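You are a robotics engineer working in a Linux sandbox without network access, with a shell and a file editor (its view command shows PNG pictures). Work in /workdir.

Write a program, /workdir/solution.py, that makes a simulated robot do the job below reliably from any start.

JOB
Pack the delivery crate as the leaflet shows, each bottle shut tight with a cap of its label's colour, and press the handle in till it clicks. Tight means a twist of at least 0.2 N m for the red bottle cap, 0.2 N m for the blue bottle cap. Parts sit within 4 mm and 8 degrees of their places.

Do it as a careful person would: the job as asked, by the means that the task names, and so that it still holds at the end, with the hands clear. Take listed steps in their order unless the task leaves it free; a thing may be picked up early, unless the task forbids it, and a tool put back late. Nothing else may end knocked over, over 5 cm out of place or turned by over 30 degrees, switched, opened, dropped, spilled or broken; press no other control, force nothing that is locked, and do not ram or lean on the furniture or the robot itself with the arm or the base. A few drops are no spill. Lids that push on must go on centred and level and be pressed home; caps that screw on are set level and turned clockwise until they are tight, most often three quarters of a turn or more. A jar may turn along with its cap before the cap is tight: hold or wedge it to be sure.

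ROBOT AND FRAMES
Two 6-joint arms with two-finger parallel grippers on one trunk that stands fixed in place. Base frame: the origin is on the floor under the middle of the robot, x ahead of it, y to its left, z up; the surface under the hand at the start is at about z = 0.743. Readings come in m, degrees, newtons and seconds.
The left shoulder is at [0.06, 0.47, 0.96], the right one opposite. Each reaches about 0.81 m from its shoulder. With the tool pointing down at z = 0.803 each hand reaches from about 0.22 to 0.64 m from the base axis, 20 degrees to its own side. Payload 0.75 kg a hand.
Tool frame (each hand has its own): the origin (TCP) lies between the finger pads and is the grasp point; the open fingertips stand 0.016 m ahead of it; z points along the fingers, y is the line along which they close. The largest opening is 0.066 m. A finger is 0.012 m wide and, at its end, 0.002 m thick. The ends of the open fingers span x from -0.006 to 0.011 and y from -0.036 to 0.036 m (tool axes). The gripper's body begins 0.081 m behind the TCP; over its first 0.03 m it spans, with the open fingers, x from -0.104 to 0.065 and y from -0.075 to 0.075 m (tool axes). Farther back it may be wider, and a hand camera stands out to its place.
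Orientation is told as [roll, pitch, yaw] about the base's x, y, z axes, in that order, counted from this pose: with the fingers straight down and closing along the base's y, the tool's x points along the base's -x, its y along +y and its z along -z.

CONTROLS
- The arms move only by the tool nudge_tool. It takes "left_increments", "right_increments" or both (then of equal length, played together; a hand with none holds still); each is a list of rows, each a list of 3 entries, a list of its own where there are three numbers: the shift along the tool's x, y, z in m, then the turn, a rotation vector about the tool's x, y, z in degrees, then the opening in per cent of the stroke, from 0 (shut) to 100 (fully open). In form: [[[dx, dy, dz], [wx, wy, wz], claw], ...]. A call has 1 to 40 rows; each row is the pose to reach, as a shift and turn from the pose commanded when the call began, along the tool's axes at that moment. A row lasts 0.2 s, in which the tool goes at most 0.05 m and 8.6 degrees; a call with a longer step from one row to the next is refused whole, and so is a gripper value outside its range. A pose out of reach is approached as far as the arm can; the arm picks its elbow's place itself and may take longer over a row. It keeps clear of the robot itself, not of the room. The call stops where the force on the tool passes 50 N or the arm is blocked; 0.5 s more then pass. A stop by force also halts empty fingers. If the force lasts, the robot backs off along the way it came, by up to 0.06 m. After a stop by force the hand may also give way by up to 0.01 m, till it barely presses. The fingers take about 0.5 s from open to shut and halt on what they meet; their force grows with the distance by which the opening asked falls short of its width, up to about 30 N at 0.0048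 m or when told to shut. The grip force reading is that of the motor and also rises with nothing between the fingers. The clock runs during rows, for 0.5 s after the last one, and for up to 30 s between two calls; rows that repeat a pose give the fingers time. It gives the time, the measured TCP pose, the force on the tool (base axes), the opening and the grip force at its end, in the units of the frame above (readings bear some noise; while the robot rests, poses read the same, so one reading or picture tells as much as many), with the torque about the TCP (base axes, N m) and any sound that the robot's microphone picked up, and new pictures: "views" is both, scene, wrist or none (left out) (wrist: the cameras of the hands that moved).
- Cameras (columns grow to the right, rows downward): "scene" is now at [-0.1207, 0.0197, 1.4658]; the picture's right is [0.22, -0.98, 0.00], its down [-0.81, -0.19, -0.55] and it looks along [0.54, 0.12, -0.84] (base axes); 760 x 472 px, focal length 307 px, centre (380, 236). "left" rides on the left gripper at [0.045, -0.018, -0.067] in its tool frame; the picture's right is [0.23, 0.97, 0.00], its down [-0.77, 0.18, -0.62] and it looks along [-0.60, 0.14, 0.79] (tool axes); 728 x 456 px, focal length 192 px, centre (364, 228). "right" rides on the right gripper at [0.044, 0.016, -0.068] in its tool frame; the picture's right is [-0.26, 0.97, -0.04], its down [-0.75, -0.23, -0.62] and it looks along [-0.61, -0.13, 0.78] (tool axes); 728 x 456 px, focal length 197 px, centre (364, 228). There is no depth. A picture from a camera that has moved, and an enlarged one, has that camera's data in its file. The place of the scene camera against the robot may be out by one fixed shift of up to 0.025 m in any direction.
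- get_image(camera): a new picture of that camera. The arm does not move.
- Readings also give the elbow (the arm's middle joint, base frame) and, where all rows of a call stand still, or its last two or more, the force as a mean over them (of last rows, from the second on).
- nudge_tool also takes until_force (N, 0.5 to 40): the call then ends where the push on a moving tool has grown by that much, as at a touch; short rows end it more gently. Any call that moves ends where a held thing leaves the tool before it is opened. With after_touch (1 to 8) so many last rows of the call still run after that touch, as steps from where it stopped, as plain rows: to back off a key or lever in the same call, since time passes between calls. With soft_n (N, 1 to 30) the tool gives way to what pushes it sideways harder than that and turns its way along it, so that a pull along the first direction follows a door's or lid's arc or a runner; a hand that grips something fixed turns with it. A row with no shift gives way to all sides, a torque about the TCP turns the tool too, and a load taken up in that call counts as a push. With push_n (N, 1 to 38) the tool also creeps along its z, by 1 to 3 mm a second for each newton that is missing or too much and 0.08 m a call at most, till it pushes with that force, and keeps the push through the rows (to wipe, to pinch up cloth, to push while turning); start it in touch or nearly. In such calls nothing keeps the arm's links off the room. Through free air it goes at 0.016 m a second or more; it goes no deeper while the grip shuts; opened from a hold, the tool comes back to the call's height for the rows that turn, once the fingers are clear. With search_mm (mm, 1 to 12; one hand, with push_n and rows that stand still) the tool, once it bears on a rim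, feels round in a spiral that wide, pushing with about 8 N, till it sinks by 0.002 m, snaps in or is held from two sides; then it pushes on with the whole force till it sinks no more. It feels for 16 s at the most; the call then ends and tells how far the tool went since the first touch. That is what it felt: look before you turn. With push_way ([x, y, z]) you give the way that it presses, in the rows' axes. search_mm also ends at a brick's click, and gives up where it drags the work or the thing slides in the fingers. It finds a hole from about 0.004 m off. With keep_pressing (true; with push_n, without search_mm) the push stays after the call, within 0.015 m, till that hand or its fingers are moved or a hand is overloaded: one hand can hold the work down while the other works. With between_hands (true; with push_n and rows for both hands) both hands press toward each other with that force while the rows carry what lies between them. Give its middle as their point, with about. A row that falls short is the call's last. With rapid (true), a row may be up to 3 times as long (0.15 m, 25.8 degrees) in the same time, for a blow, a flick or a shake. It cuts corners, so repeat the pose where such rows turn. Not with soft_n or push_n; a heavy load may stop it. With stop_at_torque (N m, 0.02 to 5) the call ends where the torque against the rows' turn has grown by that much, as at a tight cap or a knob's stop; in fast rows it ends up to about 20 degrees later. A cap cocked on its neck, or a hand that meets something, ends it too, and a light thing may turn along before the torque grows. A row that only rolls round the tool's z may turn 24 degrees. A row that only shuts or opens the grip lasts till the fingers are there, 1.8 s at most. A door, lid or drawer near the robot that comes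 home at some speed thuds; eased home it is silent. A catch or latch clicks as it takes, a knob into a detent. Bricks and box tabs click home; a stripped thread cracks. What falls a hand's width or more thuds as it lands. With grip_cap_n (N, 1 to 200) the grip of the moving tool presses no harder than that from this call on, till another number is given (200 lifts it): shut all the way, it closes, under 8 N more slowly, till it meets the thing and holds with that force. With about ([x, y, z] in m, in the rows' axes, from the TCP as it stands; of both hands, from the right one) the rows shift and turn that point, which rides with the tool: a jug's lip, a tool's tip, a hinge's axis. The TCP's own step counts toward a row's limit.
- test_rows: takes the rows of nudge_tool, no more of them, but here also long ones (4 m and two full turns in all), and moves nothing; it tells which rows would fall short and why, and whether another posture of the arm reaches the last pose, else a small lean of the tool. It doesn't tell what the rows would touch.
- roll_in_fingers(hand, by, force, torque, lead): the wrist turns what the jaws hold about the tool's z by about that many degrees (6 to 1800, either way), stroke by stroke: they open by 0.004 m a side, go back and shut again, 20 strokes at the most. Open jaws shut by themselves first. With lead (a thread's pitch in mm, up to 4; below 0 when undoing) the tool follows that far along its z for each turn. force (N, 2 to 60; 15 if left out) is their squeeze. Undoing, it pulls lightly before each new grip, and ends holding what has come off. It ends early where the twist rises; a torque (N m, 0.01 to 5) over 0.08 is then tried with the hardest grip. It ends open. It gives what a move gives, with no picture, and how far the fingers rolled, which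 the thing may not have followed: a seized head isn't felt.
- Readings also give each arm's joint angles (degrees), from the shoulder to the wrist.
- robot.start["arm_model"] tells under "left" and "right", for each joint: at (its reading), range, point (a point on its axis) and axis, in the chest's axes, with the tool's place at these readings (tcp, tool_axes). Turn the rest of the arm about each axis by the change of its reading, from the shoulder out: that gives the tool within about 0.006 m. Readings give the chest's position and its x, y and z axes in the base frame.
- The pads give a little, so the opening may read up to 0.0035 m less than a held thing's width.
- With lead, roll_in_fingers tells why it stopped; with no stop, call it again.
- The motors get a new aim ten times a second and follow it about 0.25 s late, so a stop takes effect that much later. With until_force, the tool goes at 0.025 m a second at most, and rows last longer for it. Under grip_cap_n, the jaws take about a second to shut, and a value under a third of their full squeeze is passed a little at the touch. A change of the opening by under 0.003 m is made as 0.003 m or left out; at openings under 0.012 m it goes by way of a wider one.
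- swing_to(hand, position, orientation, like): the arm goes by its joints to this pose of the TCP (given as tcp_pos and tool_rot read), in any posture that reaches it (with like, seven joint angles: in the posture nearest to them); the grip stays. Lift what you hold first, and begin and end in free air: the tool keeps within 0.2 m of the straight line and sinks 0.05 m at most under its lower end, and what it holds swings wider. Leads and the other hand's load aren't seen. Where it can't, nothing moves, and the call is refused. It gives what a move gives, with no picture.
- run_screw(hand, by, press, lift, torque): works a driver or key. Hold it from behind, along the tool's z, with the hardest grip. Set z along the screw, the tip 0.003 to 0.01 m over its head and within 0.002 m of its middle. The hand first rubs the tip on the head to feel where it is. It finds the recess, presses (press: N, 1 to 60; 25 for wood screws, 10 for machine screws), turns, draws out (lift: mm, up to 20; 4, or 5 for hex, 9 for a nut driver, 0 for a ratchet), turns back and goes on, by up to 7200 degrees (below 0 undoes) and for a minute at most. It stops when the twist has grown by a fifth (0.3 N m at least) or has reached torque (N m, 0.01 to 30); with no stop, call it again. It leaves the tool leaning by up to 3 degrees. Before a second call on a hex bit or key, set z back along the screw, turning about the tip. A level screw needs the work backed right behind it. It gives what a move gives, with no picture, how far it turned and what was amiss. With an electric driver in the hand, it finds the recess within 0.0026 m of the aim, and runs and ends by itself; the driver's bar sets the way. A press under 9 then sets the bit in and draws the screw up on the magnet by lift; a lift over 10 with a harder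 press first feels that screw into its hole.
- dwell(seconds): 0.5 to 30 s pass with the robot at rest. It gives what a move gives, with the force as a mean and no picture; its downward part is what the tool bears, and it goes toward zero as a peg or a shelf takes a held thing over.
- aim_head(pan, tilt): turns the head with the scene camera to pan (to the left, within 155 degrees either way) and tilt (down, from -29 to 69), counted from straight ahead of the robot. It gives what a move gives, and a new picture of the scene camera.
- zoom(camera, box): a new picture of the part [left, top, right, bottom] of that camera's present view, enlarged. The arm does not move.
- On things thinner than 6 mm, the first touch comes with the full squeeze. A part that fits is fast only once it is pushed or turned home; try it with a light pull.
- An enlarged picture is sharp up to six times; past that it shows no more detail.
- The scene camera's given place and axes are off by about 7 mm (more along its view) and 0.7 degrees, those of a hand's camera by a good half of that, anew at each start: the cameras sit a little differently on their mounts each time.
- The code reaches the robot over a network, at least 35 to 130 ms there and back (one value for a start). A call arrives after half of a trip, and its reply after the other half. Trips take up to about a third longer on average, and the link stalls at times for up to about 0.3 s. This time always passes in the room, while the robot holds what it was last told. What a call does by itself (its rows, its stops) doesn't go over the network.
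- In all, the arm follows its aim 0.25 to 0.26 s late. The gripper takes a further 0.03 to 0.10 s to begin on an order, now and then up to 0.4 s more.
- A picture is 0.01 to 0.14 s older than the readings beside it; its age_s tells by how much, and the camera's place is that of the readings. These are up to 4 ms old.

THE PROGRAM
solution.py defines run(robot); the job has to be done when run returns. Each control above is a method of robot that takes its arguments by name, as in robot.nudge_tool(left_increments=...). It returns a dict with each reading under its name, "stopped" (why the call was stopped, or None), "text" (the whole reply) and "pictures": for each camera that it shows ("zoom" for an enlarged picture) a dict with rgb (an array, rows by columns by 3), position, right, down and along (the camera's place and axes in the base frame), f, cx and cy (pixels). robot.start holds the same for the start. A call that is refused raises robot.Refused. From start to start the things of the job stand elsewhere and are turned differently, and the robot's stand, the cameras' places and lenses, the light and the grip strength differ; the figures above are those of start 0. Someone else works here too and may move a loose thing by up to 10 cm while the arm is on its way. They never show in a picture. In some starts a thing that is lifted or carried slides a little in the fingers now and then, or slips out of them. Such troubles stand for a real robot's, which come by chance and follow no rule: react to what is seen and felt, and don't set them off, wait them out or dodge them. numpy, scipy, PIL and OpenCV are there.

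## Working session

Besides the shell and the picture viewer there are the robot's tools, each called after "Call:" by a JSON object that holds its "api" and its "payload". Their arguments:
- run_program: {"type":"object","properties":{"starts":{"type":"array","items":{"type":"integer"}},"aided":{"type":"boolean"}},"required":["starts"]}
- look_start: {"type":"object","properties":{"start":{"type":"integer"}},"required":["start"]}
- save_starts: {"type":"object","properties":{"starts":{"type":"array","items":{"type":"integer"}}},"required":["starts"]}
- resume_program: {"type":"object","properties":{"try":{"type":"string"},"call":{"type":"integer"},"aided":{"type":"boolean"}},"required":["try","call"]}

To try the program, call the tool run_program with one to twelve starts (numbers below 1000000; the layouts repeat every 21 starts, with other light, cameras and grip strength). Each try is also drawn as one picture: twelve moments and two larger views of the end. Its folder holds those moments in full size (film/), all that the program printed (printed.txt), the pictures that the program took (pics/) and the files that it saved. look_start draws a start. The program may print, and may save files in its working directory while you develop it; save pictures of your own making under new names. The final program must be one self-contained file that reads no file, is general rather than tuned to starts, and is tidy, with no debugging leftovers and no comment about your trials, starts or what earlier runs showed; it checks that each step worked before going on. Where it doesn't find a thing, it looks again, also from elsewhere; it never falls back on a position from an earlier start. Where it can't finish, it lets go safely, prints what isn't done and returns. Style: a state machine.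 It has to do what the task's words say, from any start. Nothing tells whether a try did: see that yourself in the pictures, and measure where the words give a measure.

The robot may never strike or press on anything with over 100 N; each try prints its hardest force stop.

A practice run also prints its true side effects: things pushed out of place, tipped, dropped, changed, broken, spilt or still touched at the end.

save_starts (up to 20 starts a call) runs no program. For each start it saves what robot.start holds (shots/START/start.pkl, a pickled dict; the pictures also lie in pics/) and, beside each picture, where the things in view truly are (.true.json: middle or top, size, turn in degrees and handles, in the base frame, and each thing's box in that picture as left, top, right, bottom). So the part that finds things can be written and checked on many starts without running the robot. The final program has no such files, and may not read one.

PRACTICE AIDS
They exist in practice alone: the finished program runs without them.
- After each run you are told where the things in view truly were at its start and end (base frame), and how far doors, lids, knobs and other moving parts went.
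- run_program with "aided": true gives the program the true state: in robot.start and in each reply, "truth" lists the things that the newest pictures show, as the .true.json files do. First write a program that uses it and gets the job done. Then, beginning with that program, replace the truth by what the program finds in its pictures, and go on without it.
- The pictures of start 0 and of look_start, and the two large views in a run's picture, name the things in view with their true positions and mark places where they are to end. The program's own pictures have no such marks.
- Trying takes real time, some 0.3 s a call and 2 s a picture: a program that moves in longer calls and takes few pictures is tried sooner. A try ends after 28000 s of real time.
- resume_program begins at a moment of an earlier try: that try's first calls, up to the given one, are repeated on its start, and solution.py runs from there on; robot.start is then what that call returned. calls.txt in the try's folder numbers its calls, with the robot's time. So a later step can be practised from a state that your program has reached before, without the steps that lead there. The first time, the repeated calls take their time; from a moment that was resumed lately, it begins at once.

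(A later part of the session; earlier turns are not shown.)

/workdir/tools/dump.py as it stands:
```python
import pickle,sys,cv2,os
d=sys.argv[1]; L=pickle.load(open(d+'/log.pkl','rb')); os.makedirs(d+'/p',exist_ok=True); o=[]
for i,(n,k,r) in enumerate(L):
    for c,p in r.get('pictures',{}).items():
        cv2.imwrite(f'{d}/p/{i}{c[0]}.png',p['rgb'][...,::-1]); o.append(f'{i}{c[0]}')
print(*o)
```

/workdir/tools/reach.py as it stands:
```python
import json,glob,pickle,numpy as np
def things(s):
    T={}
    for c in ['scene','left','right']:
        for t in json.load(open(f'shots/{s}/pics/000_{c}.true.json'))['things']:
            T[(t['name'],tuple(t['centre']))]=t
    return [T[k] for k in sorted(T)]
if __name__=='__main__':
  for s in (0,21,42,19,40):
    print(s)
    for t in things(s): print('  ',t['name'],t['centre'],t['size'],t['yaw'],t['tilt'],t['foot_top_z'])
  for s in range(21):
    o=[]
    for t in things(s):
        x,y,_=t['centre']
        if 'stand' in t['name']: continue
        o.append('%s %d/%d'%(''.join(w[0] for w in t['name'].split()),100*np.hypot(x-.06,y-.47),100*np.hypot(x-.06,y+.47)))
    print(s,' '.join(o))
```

View /workdir/tmp/g2.png

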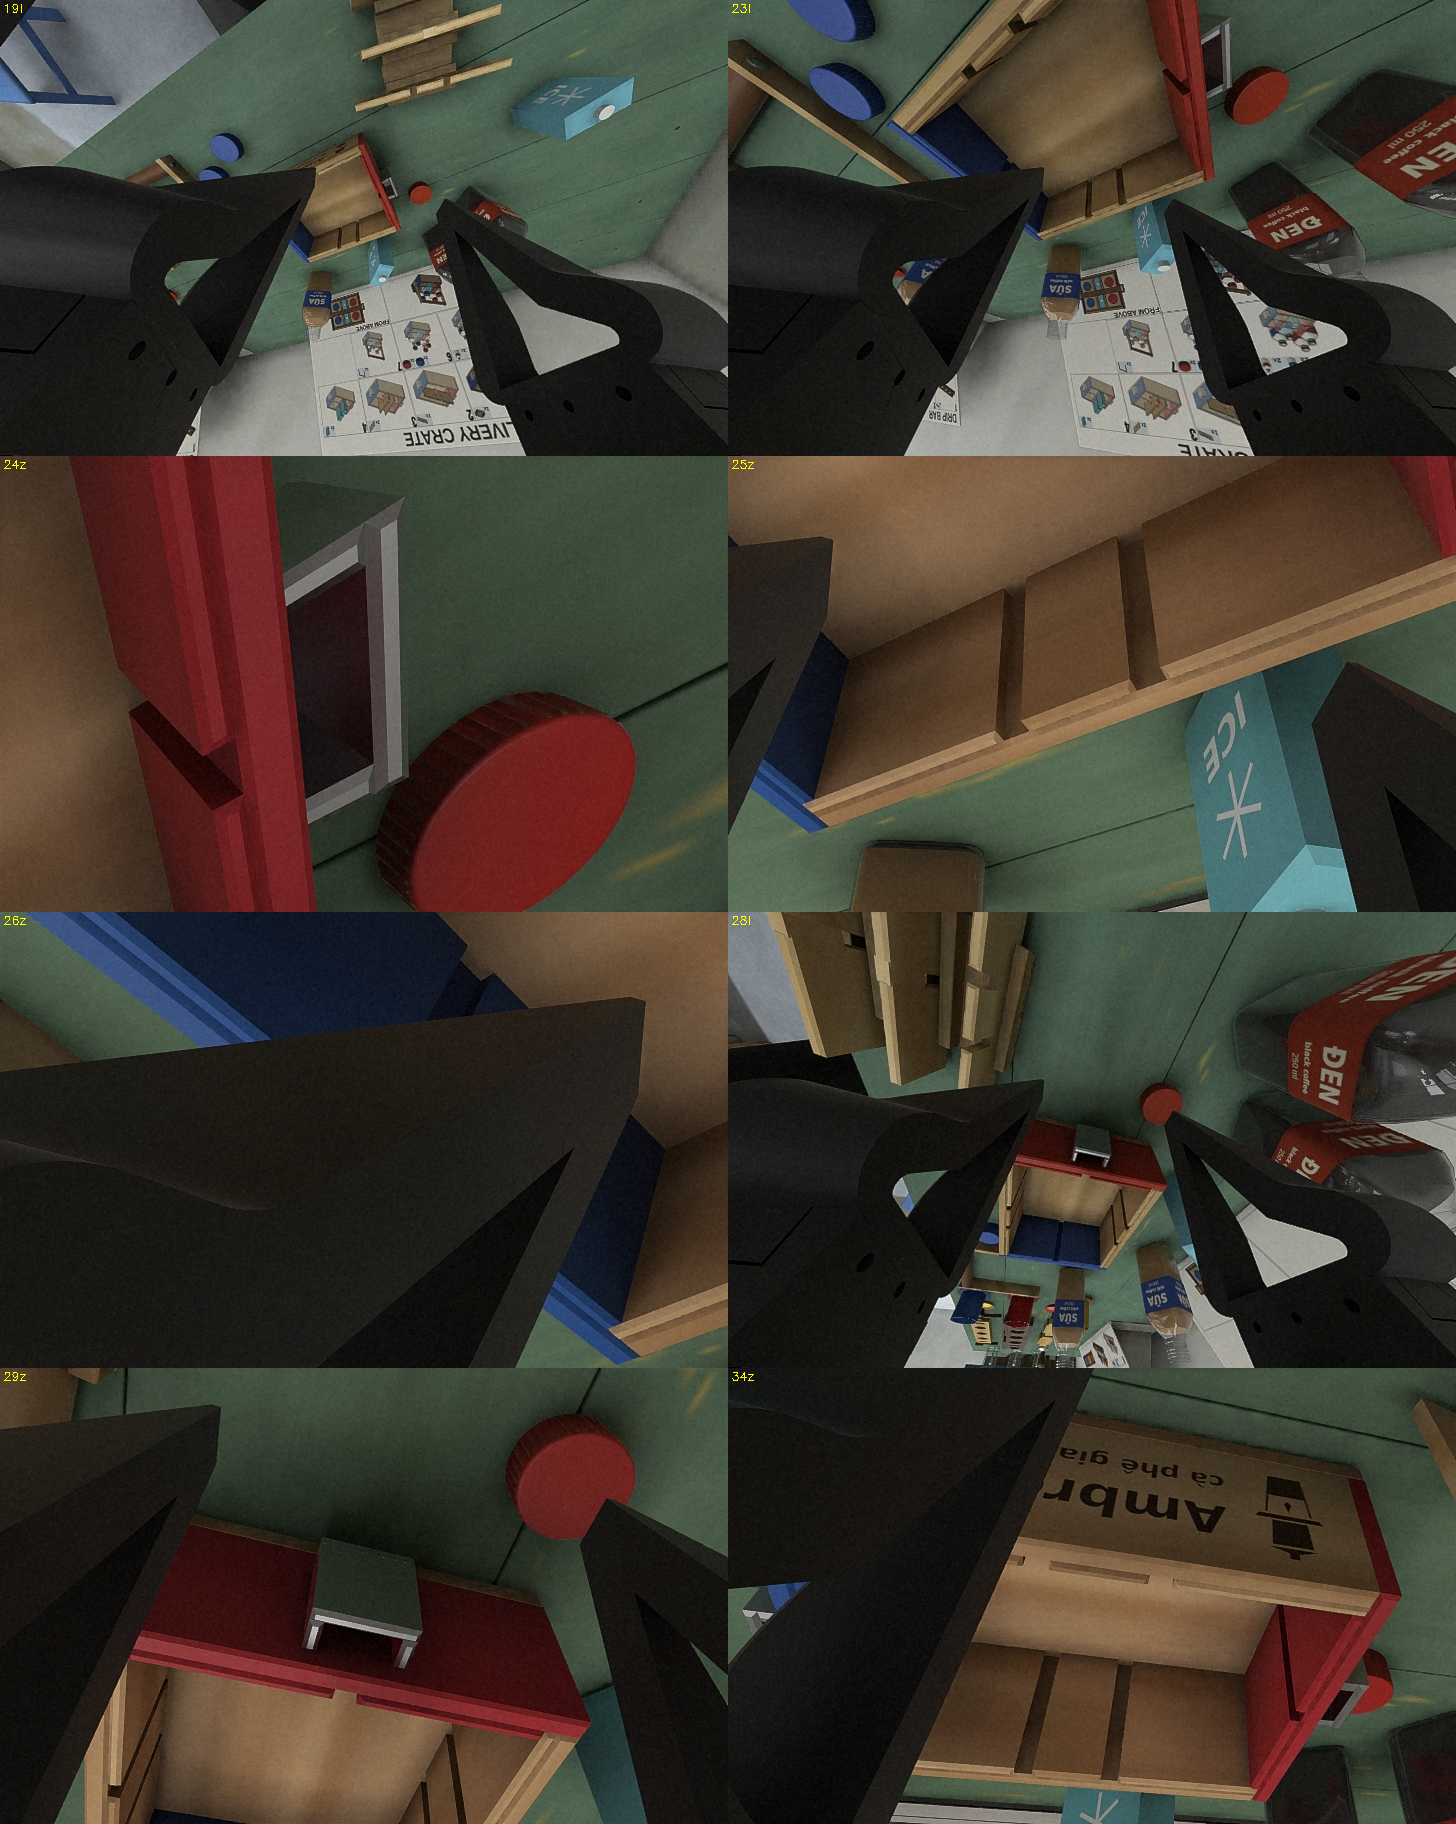

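View /workdir/tmp/g3.png

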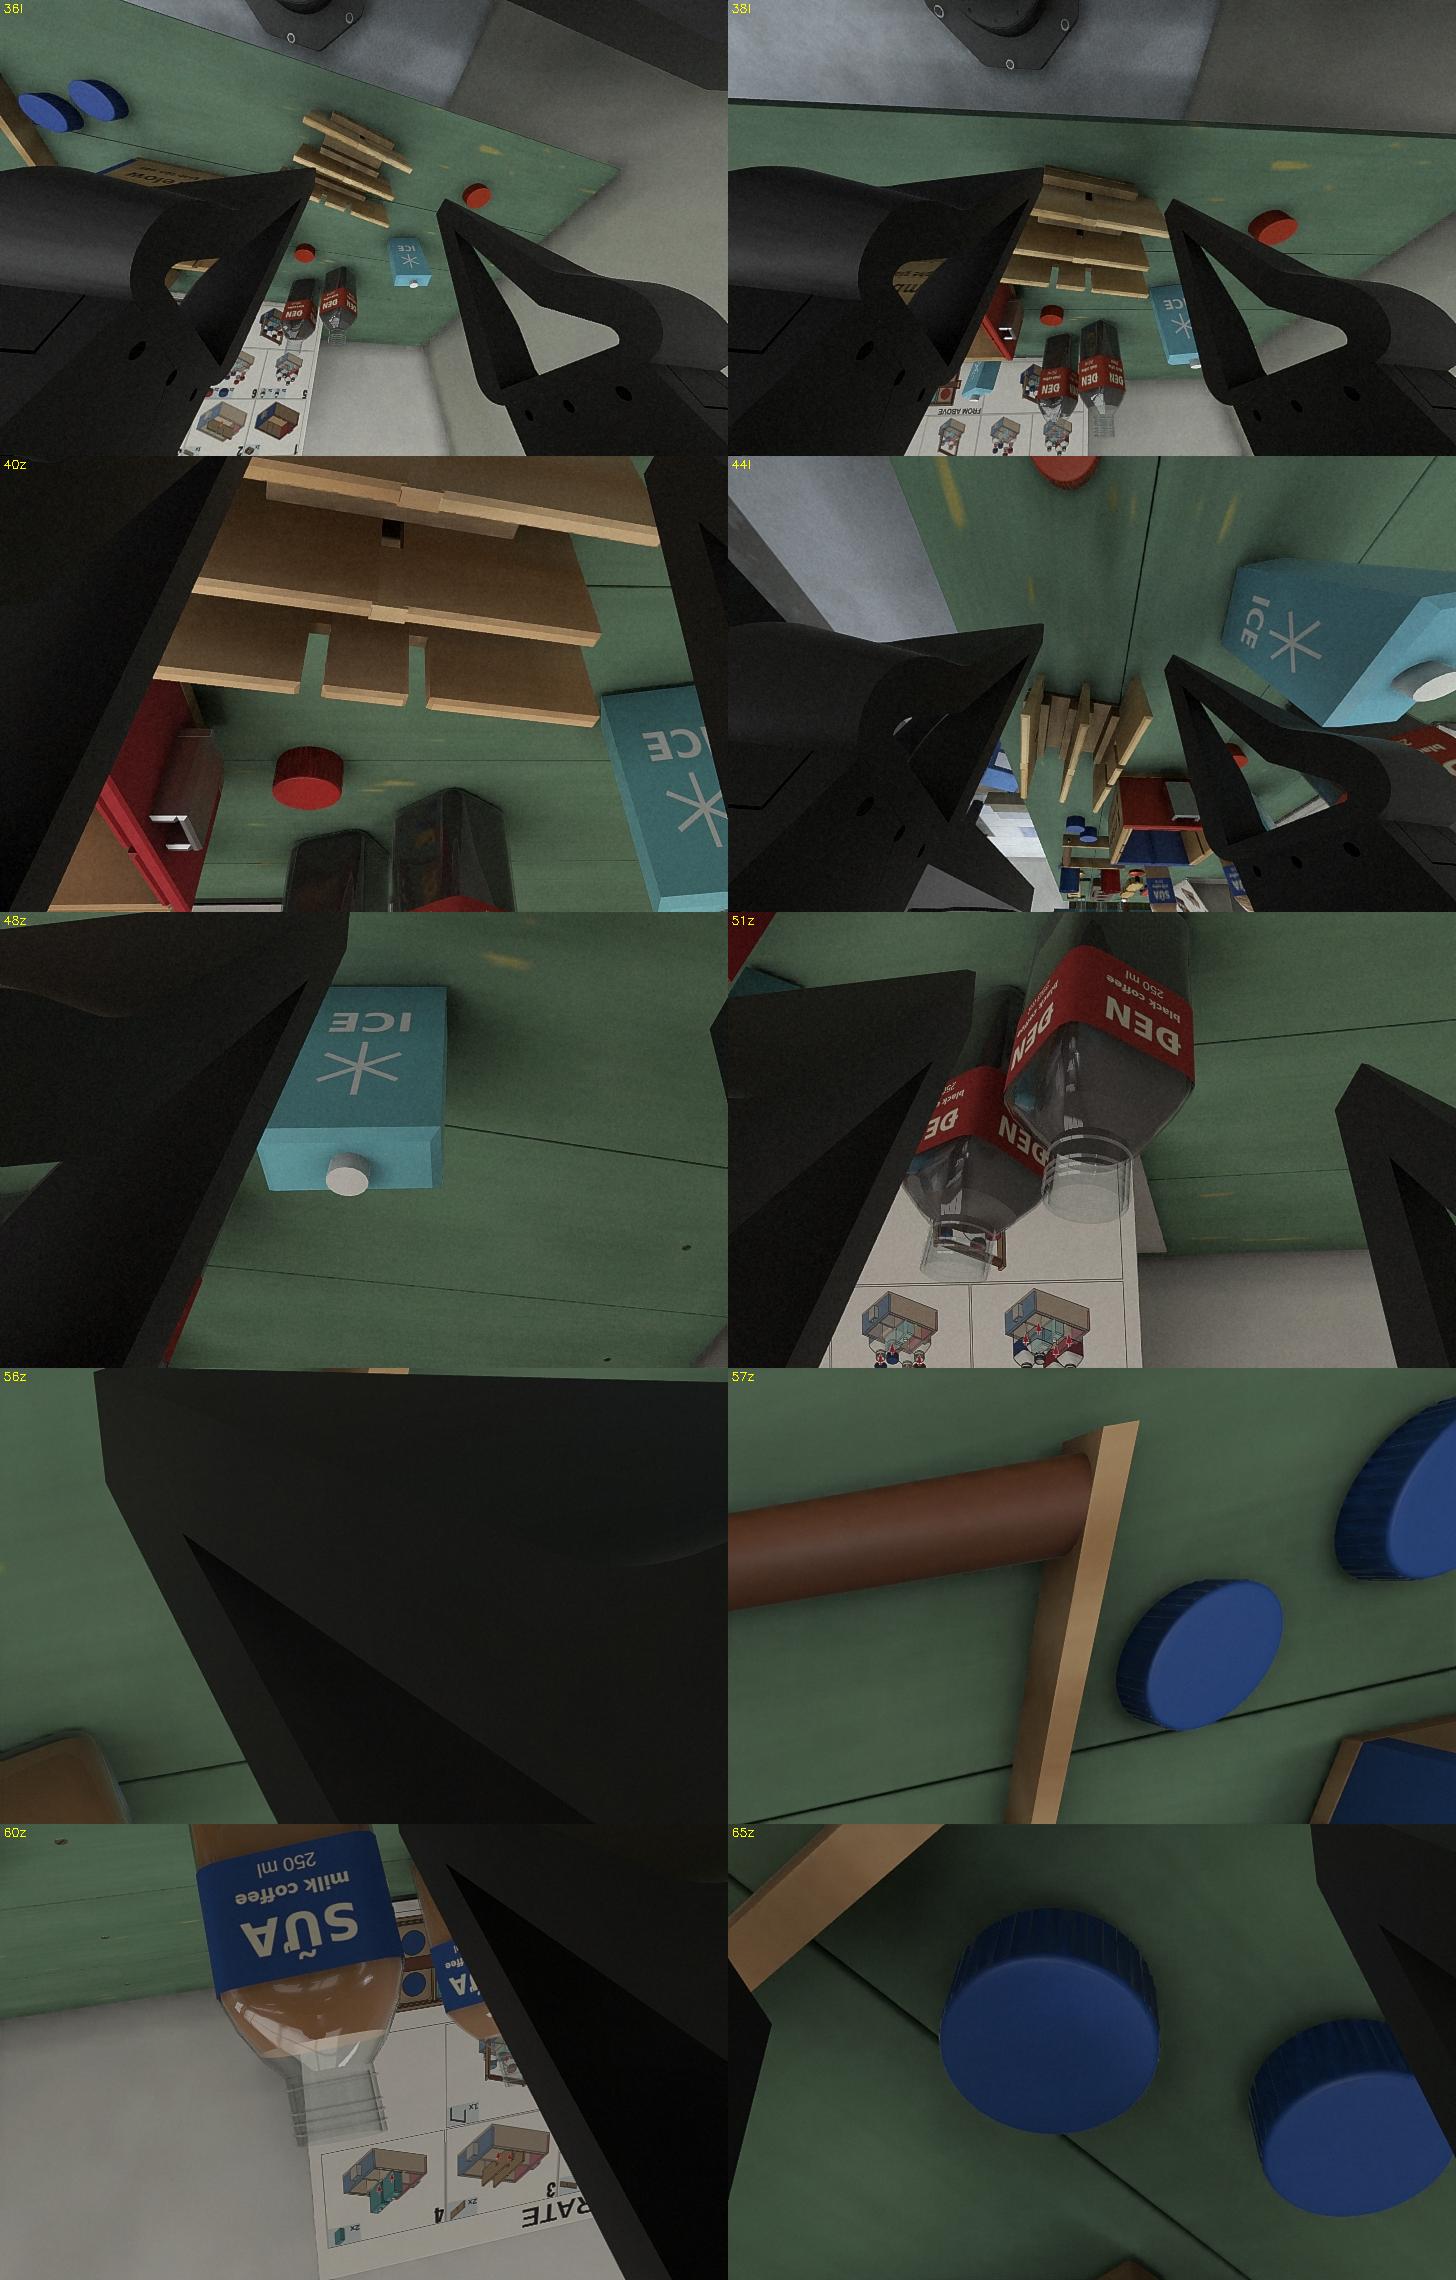

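```bash
cd /workdir
python3 - <<'E'
import sys; sys.path.insert(0,'tools')
from reach import things
import numpy as np
D={}
for s in range(21):
    for t in things(s): D.setdefault(t['name'],{})[s]=t['size']
sc=np.array([(sum(D['carrying handle'][s])+sum(D['long divider'][s])+sum(D['milk coffee bottle'][s])+sum(D['ice pack'][s])+sum(D['short divider'][s])) for s in range(21)]); sc/=sc[0]
print(sc.round(3))
for n,d in D.items(): print(n,(np.mean([np.array(v)/sc[s] for s,v in d.items()],0)*1000).round(2),(np.mean([np.array(v)/sc[s] for s,v in d.items()],0)*1000/1.024).round(2))
print([min(t['foot_top_z'][0] for t in things(s)) for s in range(21)])
print({(t['name'],t['tilt']) for s in range(21) for t in things(s)})
for s in (5,6,7,9,12,15,16,17): print(s,[(t['name'][:7],t['centre'],t['yaw'],t['tilt'],t['foot_top_z']) for t in things(s) if 'divider' in t['name'] or 'stand' in t['name']])
E
```

```text
[1.    1.057 0.93  0.972 0.936 1.027 0.94  0.954 1.02  1.007 1.021 0.953
 0.908 0.915 0.941 0.968 0.915 0.924 0.93  1.051 0.926]
black coffee bottle [ 55.13  55.13 140.96] [ 53.84  53.84 137.65]
blue bottle cap [36.32 36.32 17.34] [35.46 35.46 16.94]
carrying handle [196.63  20.45 178.74] [192.02  19.97 174.55]
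delivery crate [206.64 142.94  67.34] [201.79 139.59  65.76]
ice pack [26.16 54.74 98.09] [25.54 53.45 95.79]
long divider [161.55   6.22  51.14] [157.76   6.08  49.95]
milk coffee bottle [ 55.13  55.13 140.96] [ 53.84  53.84 137.65]
red bottle cap [36.32 36.32 17.34] [35.46 35.46 16.94]
short divider [126.72   6.22  51.14] [123.75   6.08  49.95]
slotted stand [ 81.78 106.2   20.47] [ 79.87 103.71  19.99]
gold drip filter [75.15 75.15 57.07] [73.39 73.39 55.74]
red drip filter [75.15 75.15 57.07] [73.39 73.39 55.74]
[0.743, 0.743, 0.74, 0.74, 0.73, 0.732, 0.747, 0.742, 0.734, 0.747, 0.731, 0.734, 0.747, 0.734, 0.74, 0.73, 0.736, 0.738, 0.733, 0.74, 0.732]
{('red drip filter', 0), ('gold drip filter', 0), ('black coffee bottle', 0), ('ice pack', 0), ('delivery crate', 0), ('milk coffee bottle', 0), ('long divider', 0), ('short divider', 180), ('slotted stand', 0), ('blue bottle cap', 0), ('carrying handle', 90), ('red bottle cap', 0)}
5 [('long di', [0.379, 0.267, 0.764], 85.0, 0, [0.738, 0.791]), ('short d', [0.314, 0.27, 0.764], 88.0, 180, [0.738, 0.791]), ('short d', [0.337, 0.271, 0.764], 85.0, 180, [0.738, 0.791]), ('slotted', [0.337, 0.271, 0.742], -95.0, 0, [0.732, 0.753])]
6 [('long di', [0.387, 0.356, 0.771], 93.0, 0, [0.747, 0.795]), ('short d', [0.29, 0.363, 0.776], 86.0, 180, [0.752, 0.8]), ('short d', [0.328, 0.36, 0.776], 86.0, 180, [0.752, 0.8]), ('slotted', [0.328, 0.36, 0.756], -94.0, 0, [0.747, 0.766])]
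7 [('long di', [0.375, 0.288, 0.772], -99.0, 0, [0.747, 0.796]), ('short d', [0.313, 0.291, 0.772], 79.0, 180, [0.747, 0.796]), ('short d', [0.351, 0.283, 0.772], 79.0, 180, [0.747, 0.796]), ('slotted', [0.351, 0.283, 0.751], -101.0, 0, [0.742, 0.761])]
9 [('long di', [0.508, 0.28, 0.779], 110.0, 0, [0.753, 0.804]), ('short d', [0.43, 0.252, 0.779], 110.0, 180, [0.753, 0.804]), ('short d', [0.486, 0.264, 0.779], 110.0, 180, [0.753, 0.804]), ('slotted', [0.469, 0.266, 0.757], -70.0, 0, [0.747, 0.767])]
12 [('long di', [0.374, 0.38, 0.776], 111.0, 0, [0.752, 0.799]), ('short d', [0.323, 0.353, 0.776], 114.0, 180, [0.752, 0.799]), ('short d', [0.356, 0.368, 0.776], 114.0, 180, [0.752, 0.799]), ('slotted', [0.356, 0.368, 0.756], -66.0, 0, [0.747, 0.765])]
15 [('long di', [0.41, 0.238, 0.761], 88.0, 0, [0.736, 0.786]), ('short d', [0.35, 0.234, 0.761], 87.0, 180, [0.736, 0.786]), ('short d', [0.371, 0.239, 0.761], 88.0, 180, [0.736, 0.786]), ('slotted', [0.371, 0.239, 0.74], -92.0, 0, [0.73, 0.75])]
16 [('long di', [0.366, 0.328, 0.759], 82.0, 0, [0.736, 0.783]), ('short d', [0.276, 0.352, 0.765], 75.0, 180, [0.741, 0.788]), ('short d', [0.312, 0.342, 0.765], 75.0, 180, [0.741, 0.788]), ('slotted', [0.312, 0.342, 0.745], -105.0, 0, [0.736, 0.755])]
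17 [('long di', [0.396, 0.295, 0.762], 52.0, 0, [0.738, 0.785]), ('short d', [0.299, 0.345, 0.762], 55.0, 180, [0.738, 0.785]), ('short d', [0.354, 0.327, 0.767], 53.0, 180, [0.744, 0.791]), ('slotted', [0.354, 0.327, 0.748], -127.0, 0, [0.738, 0.757])]
```

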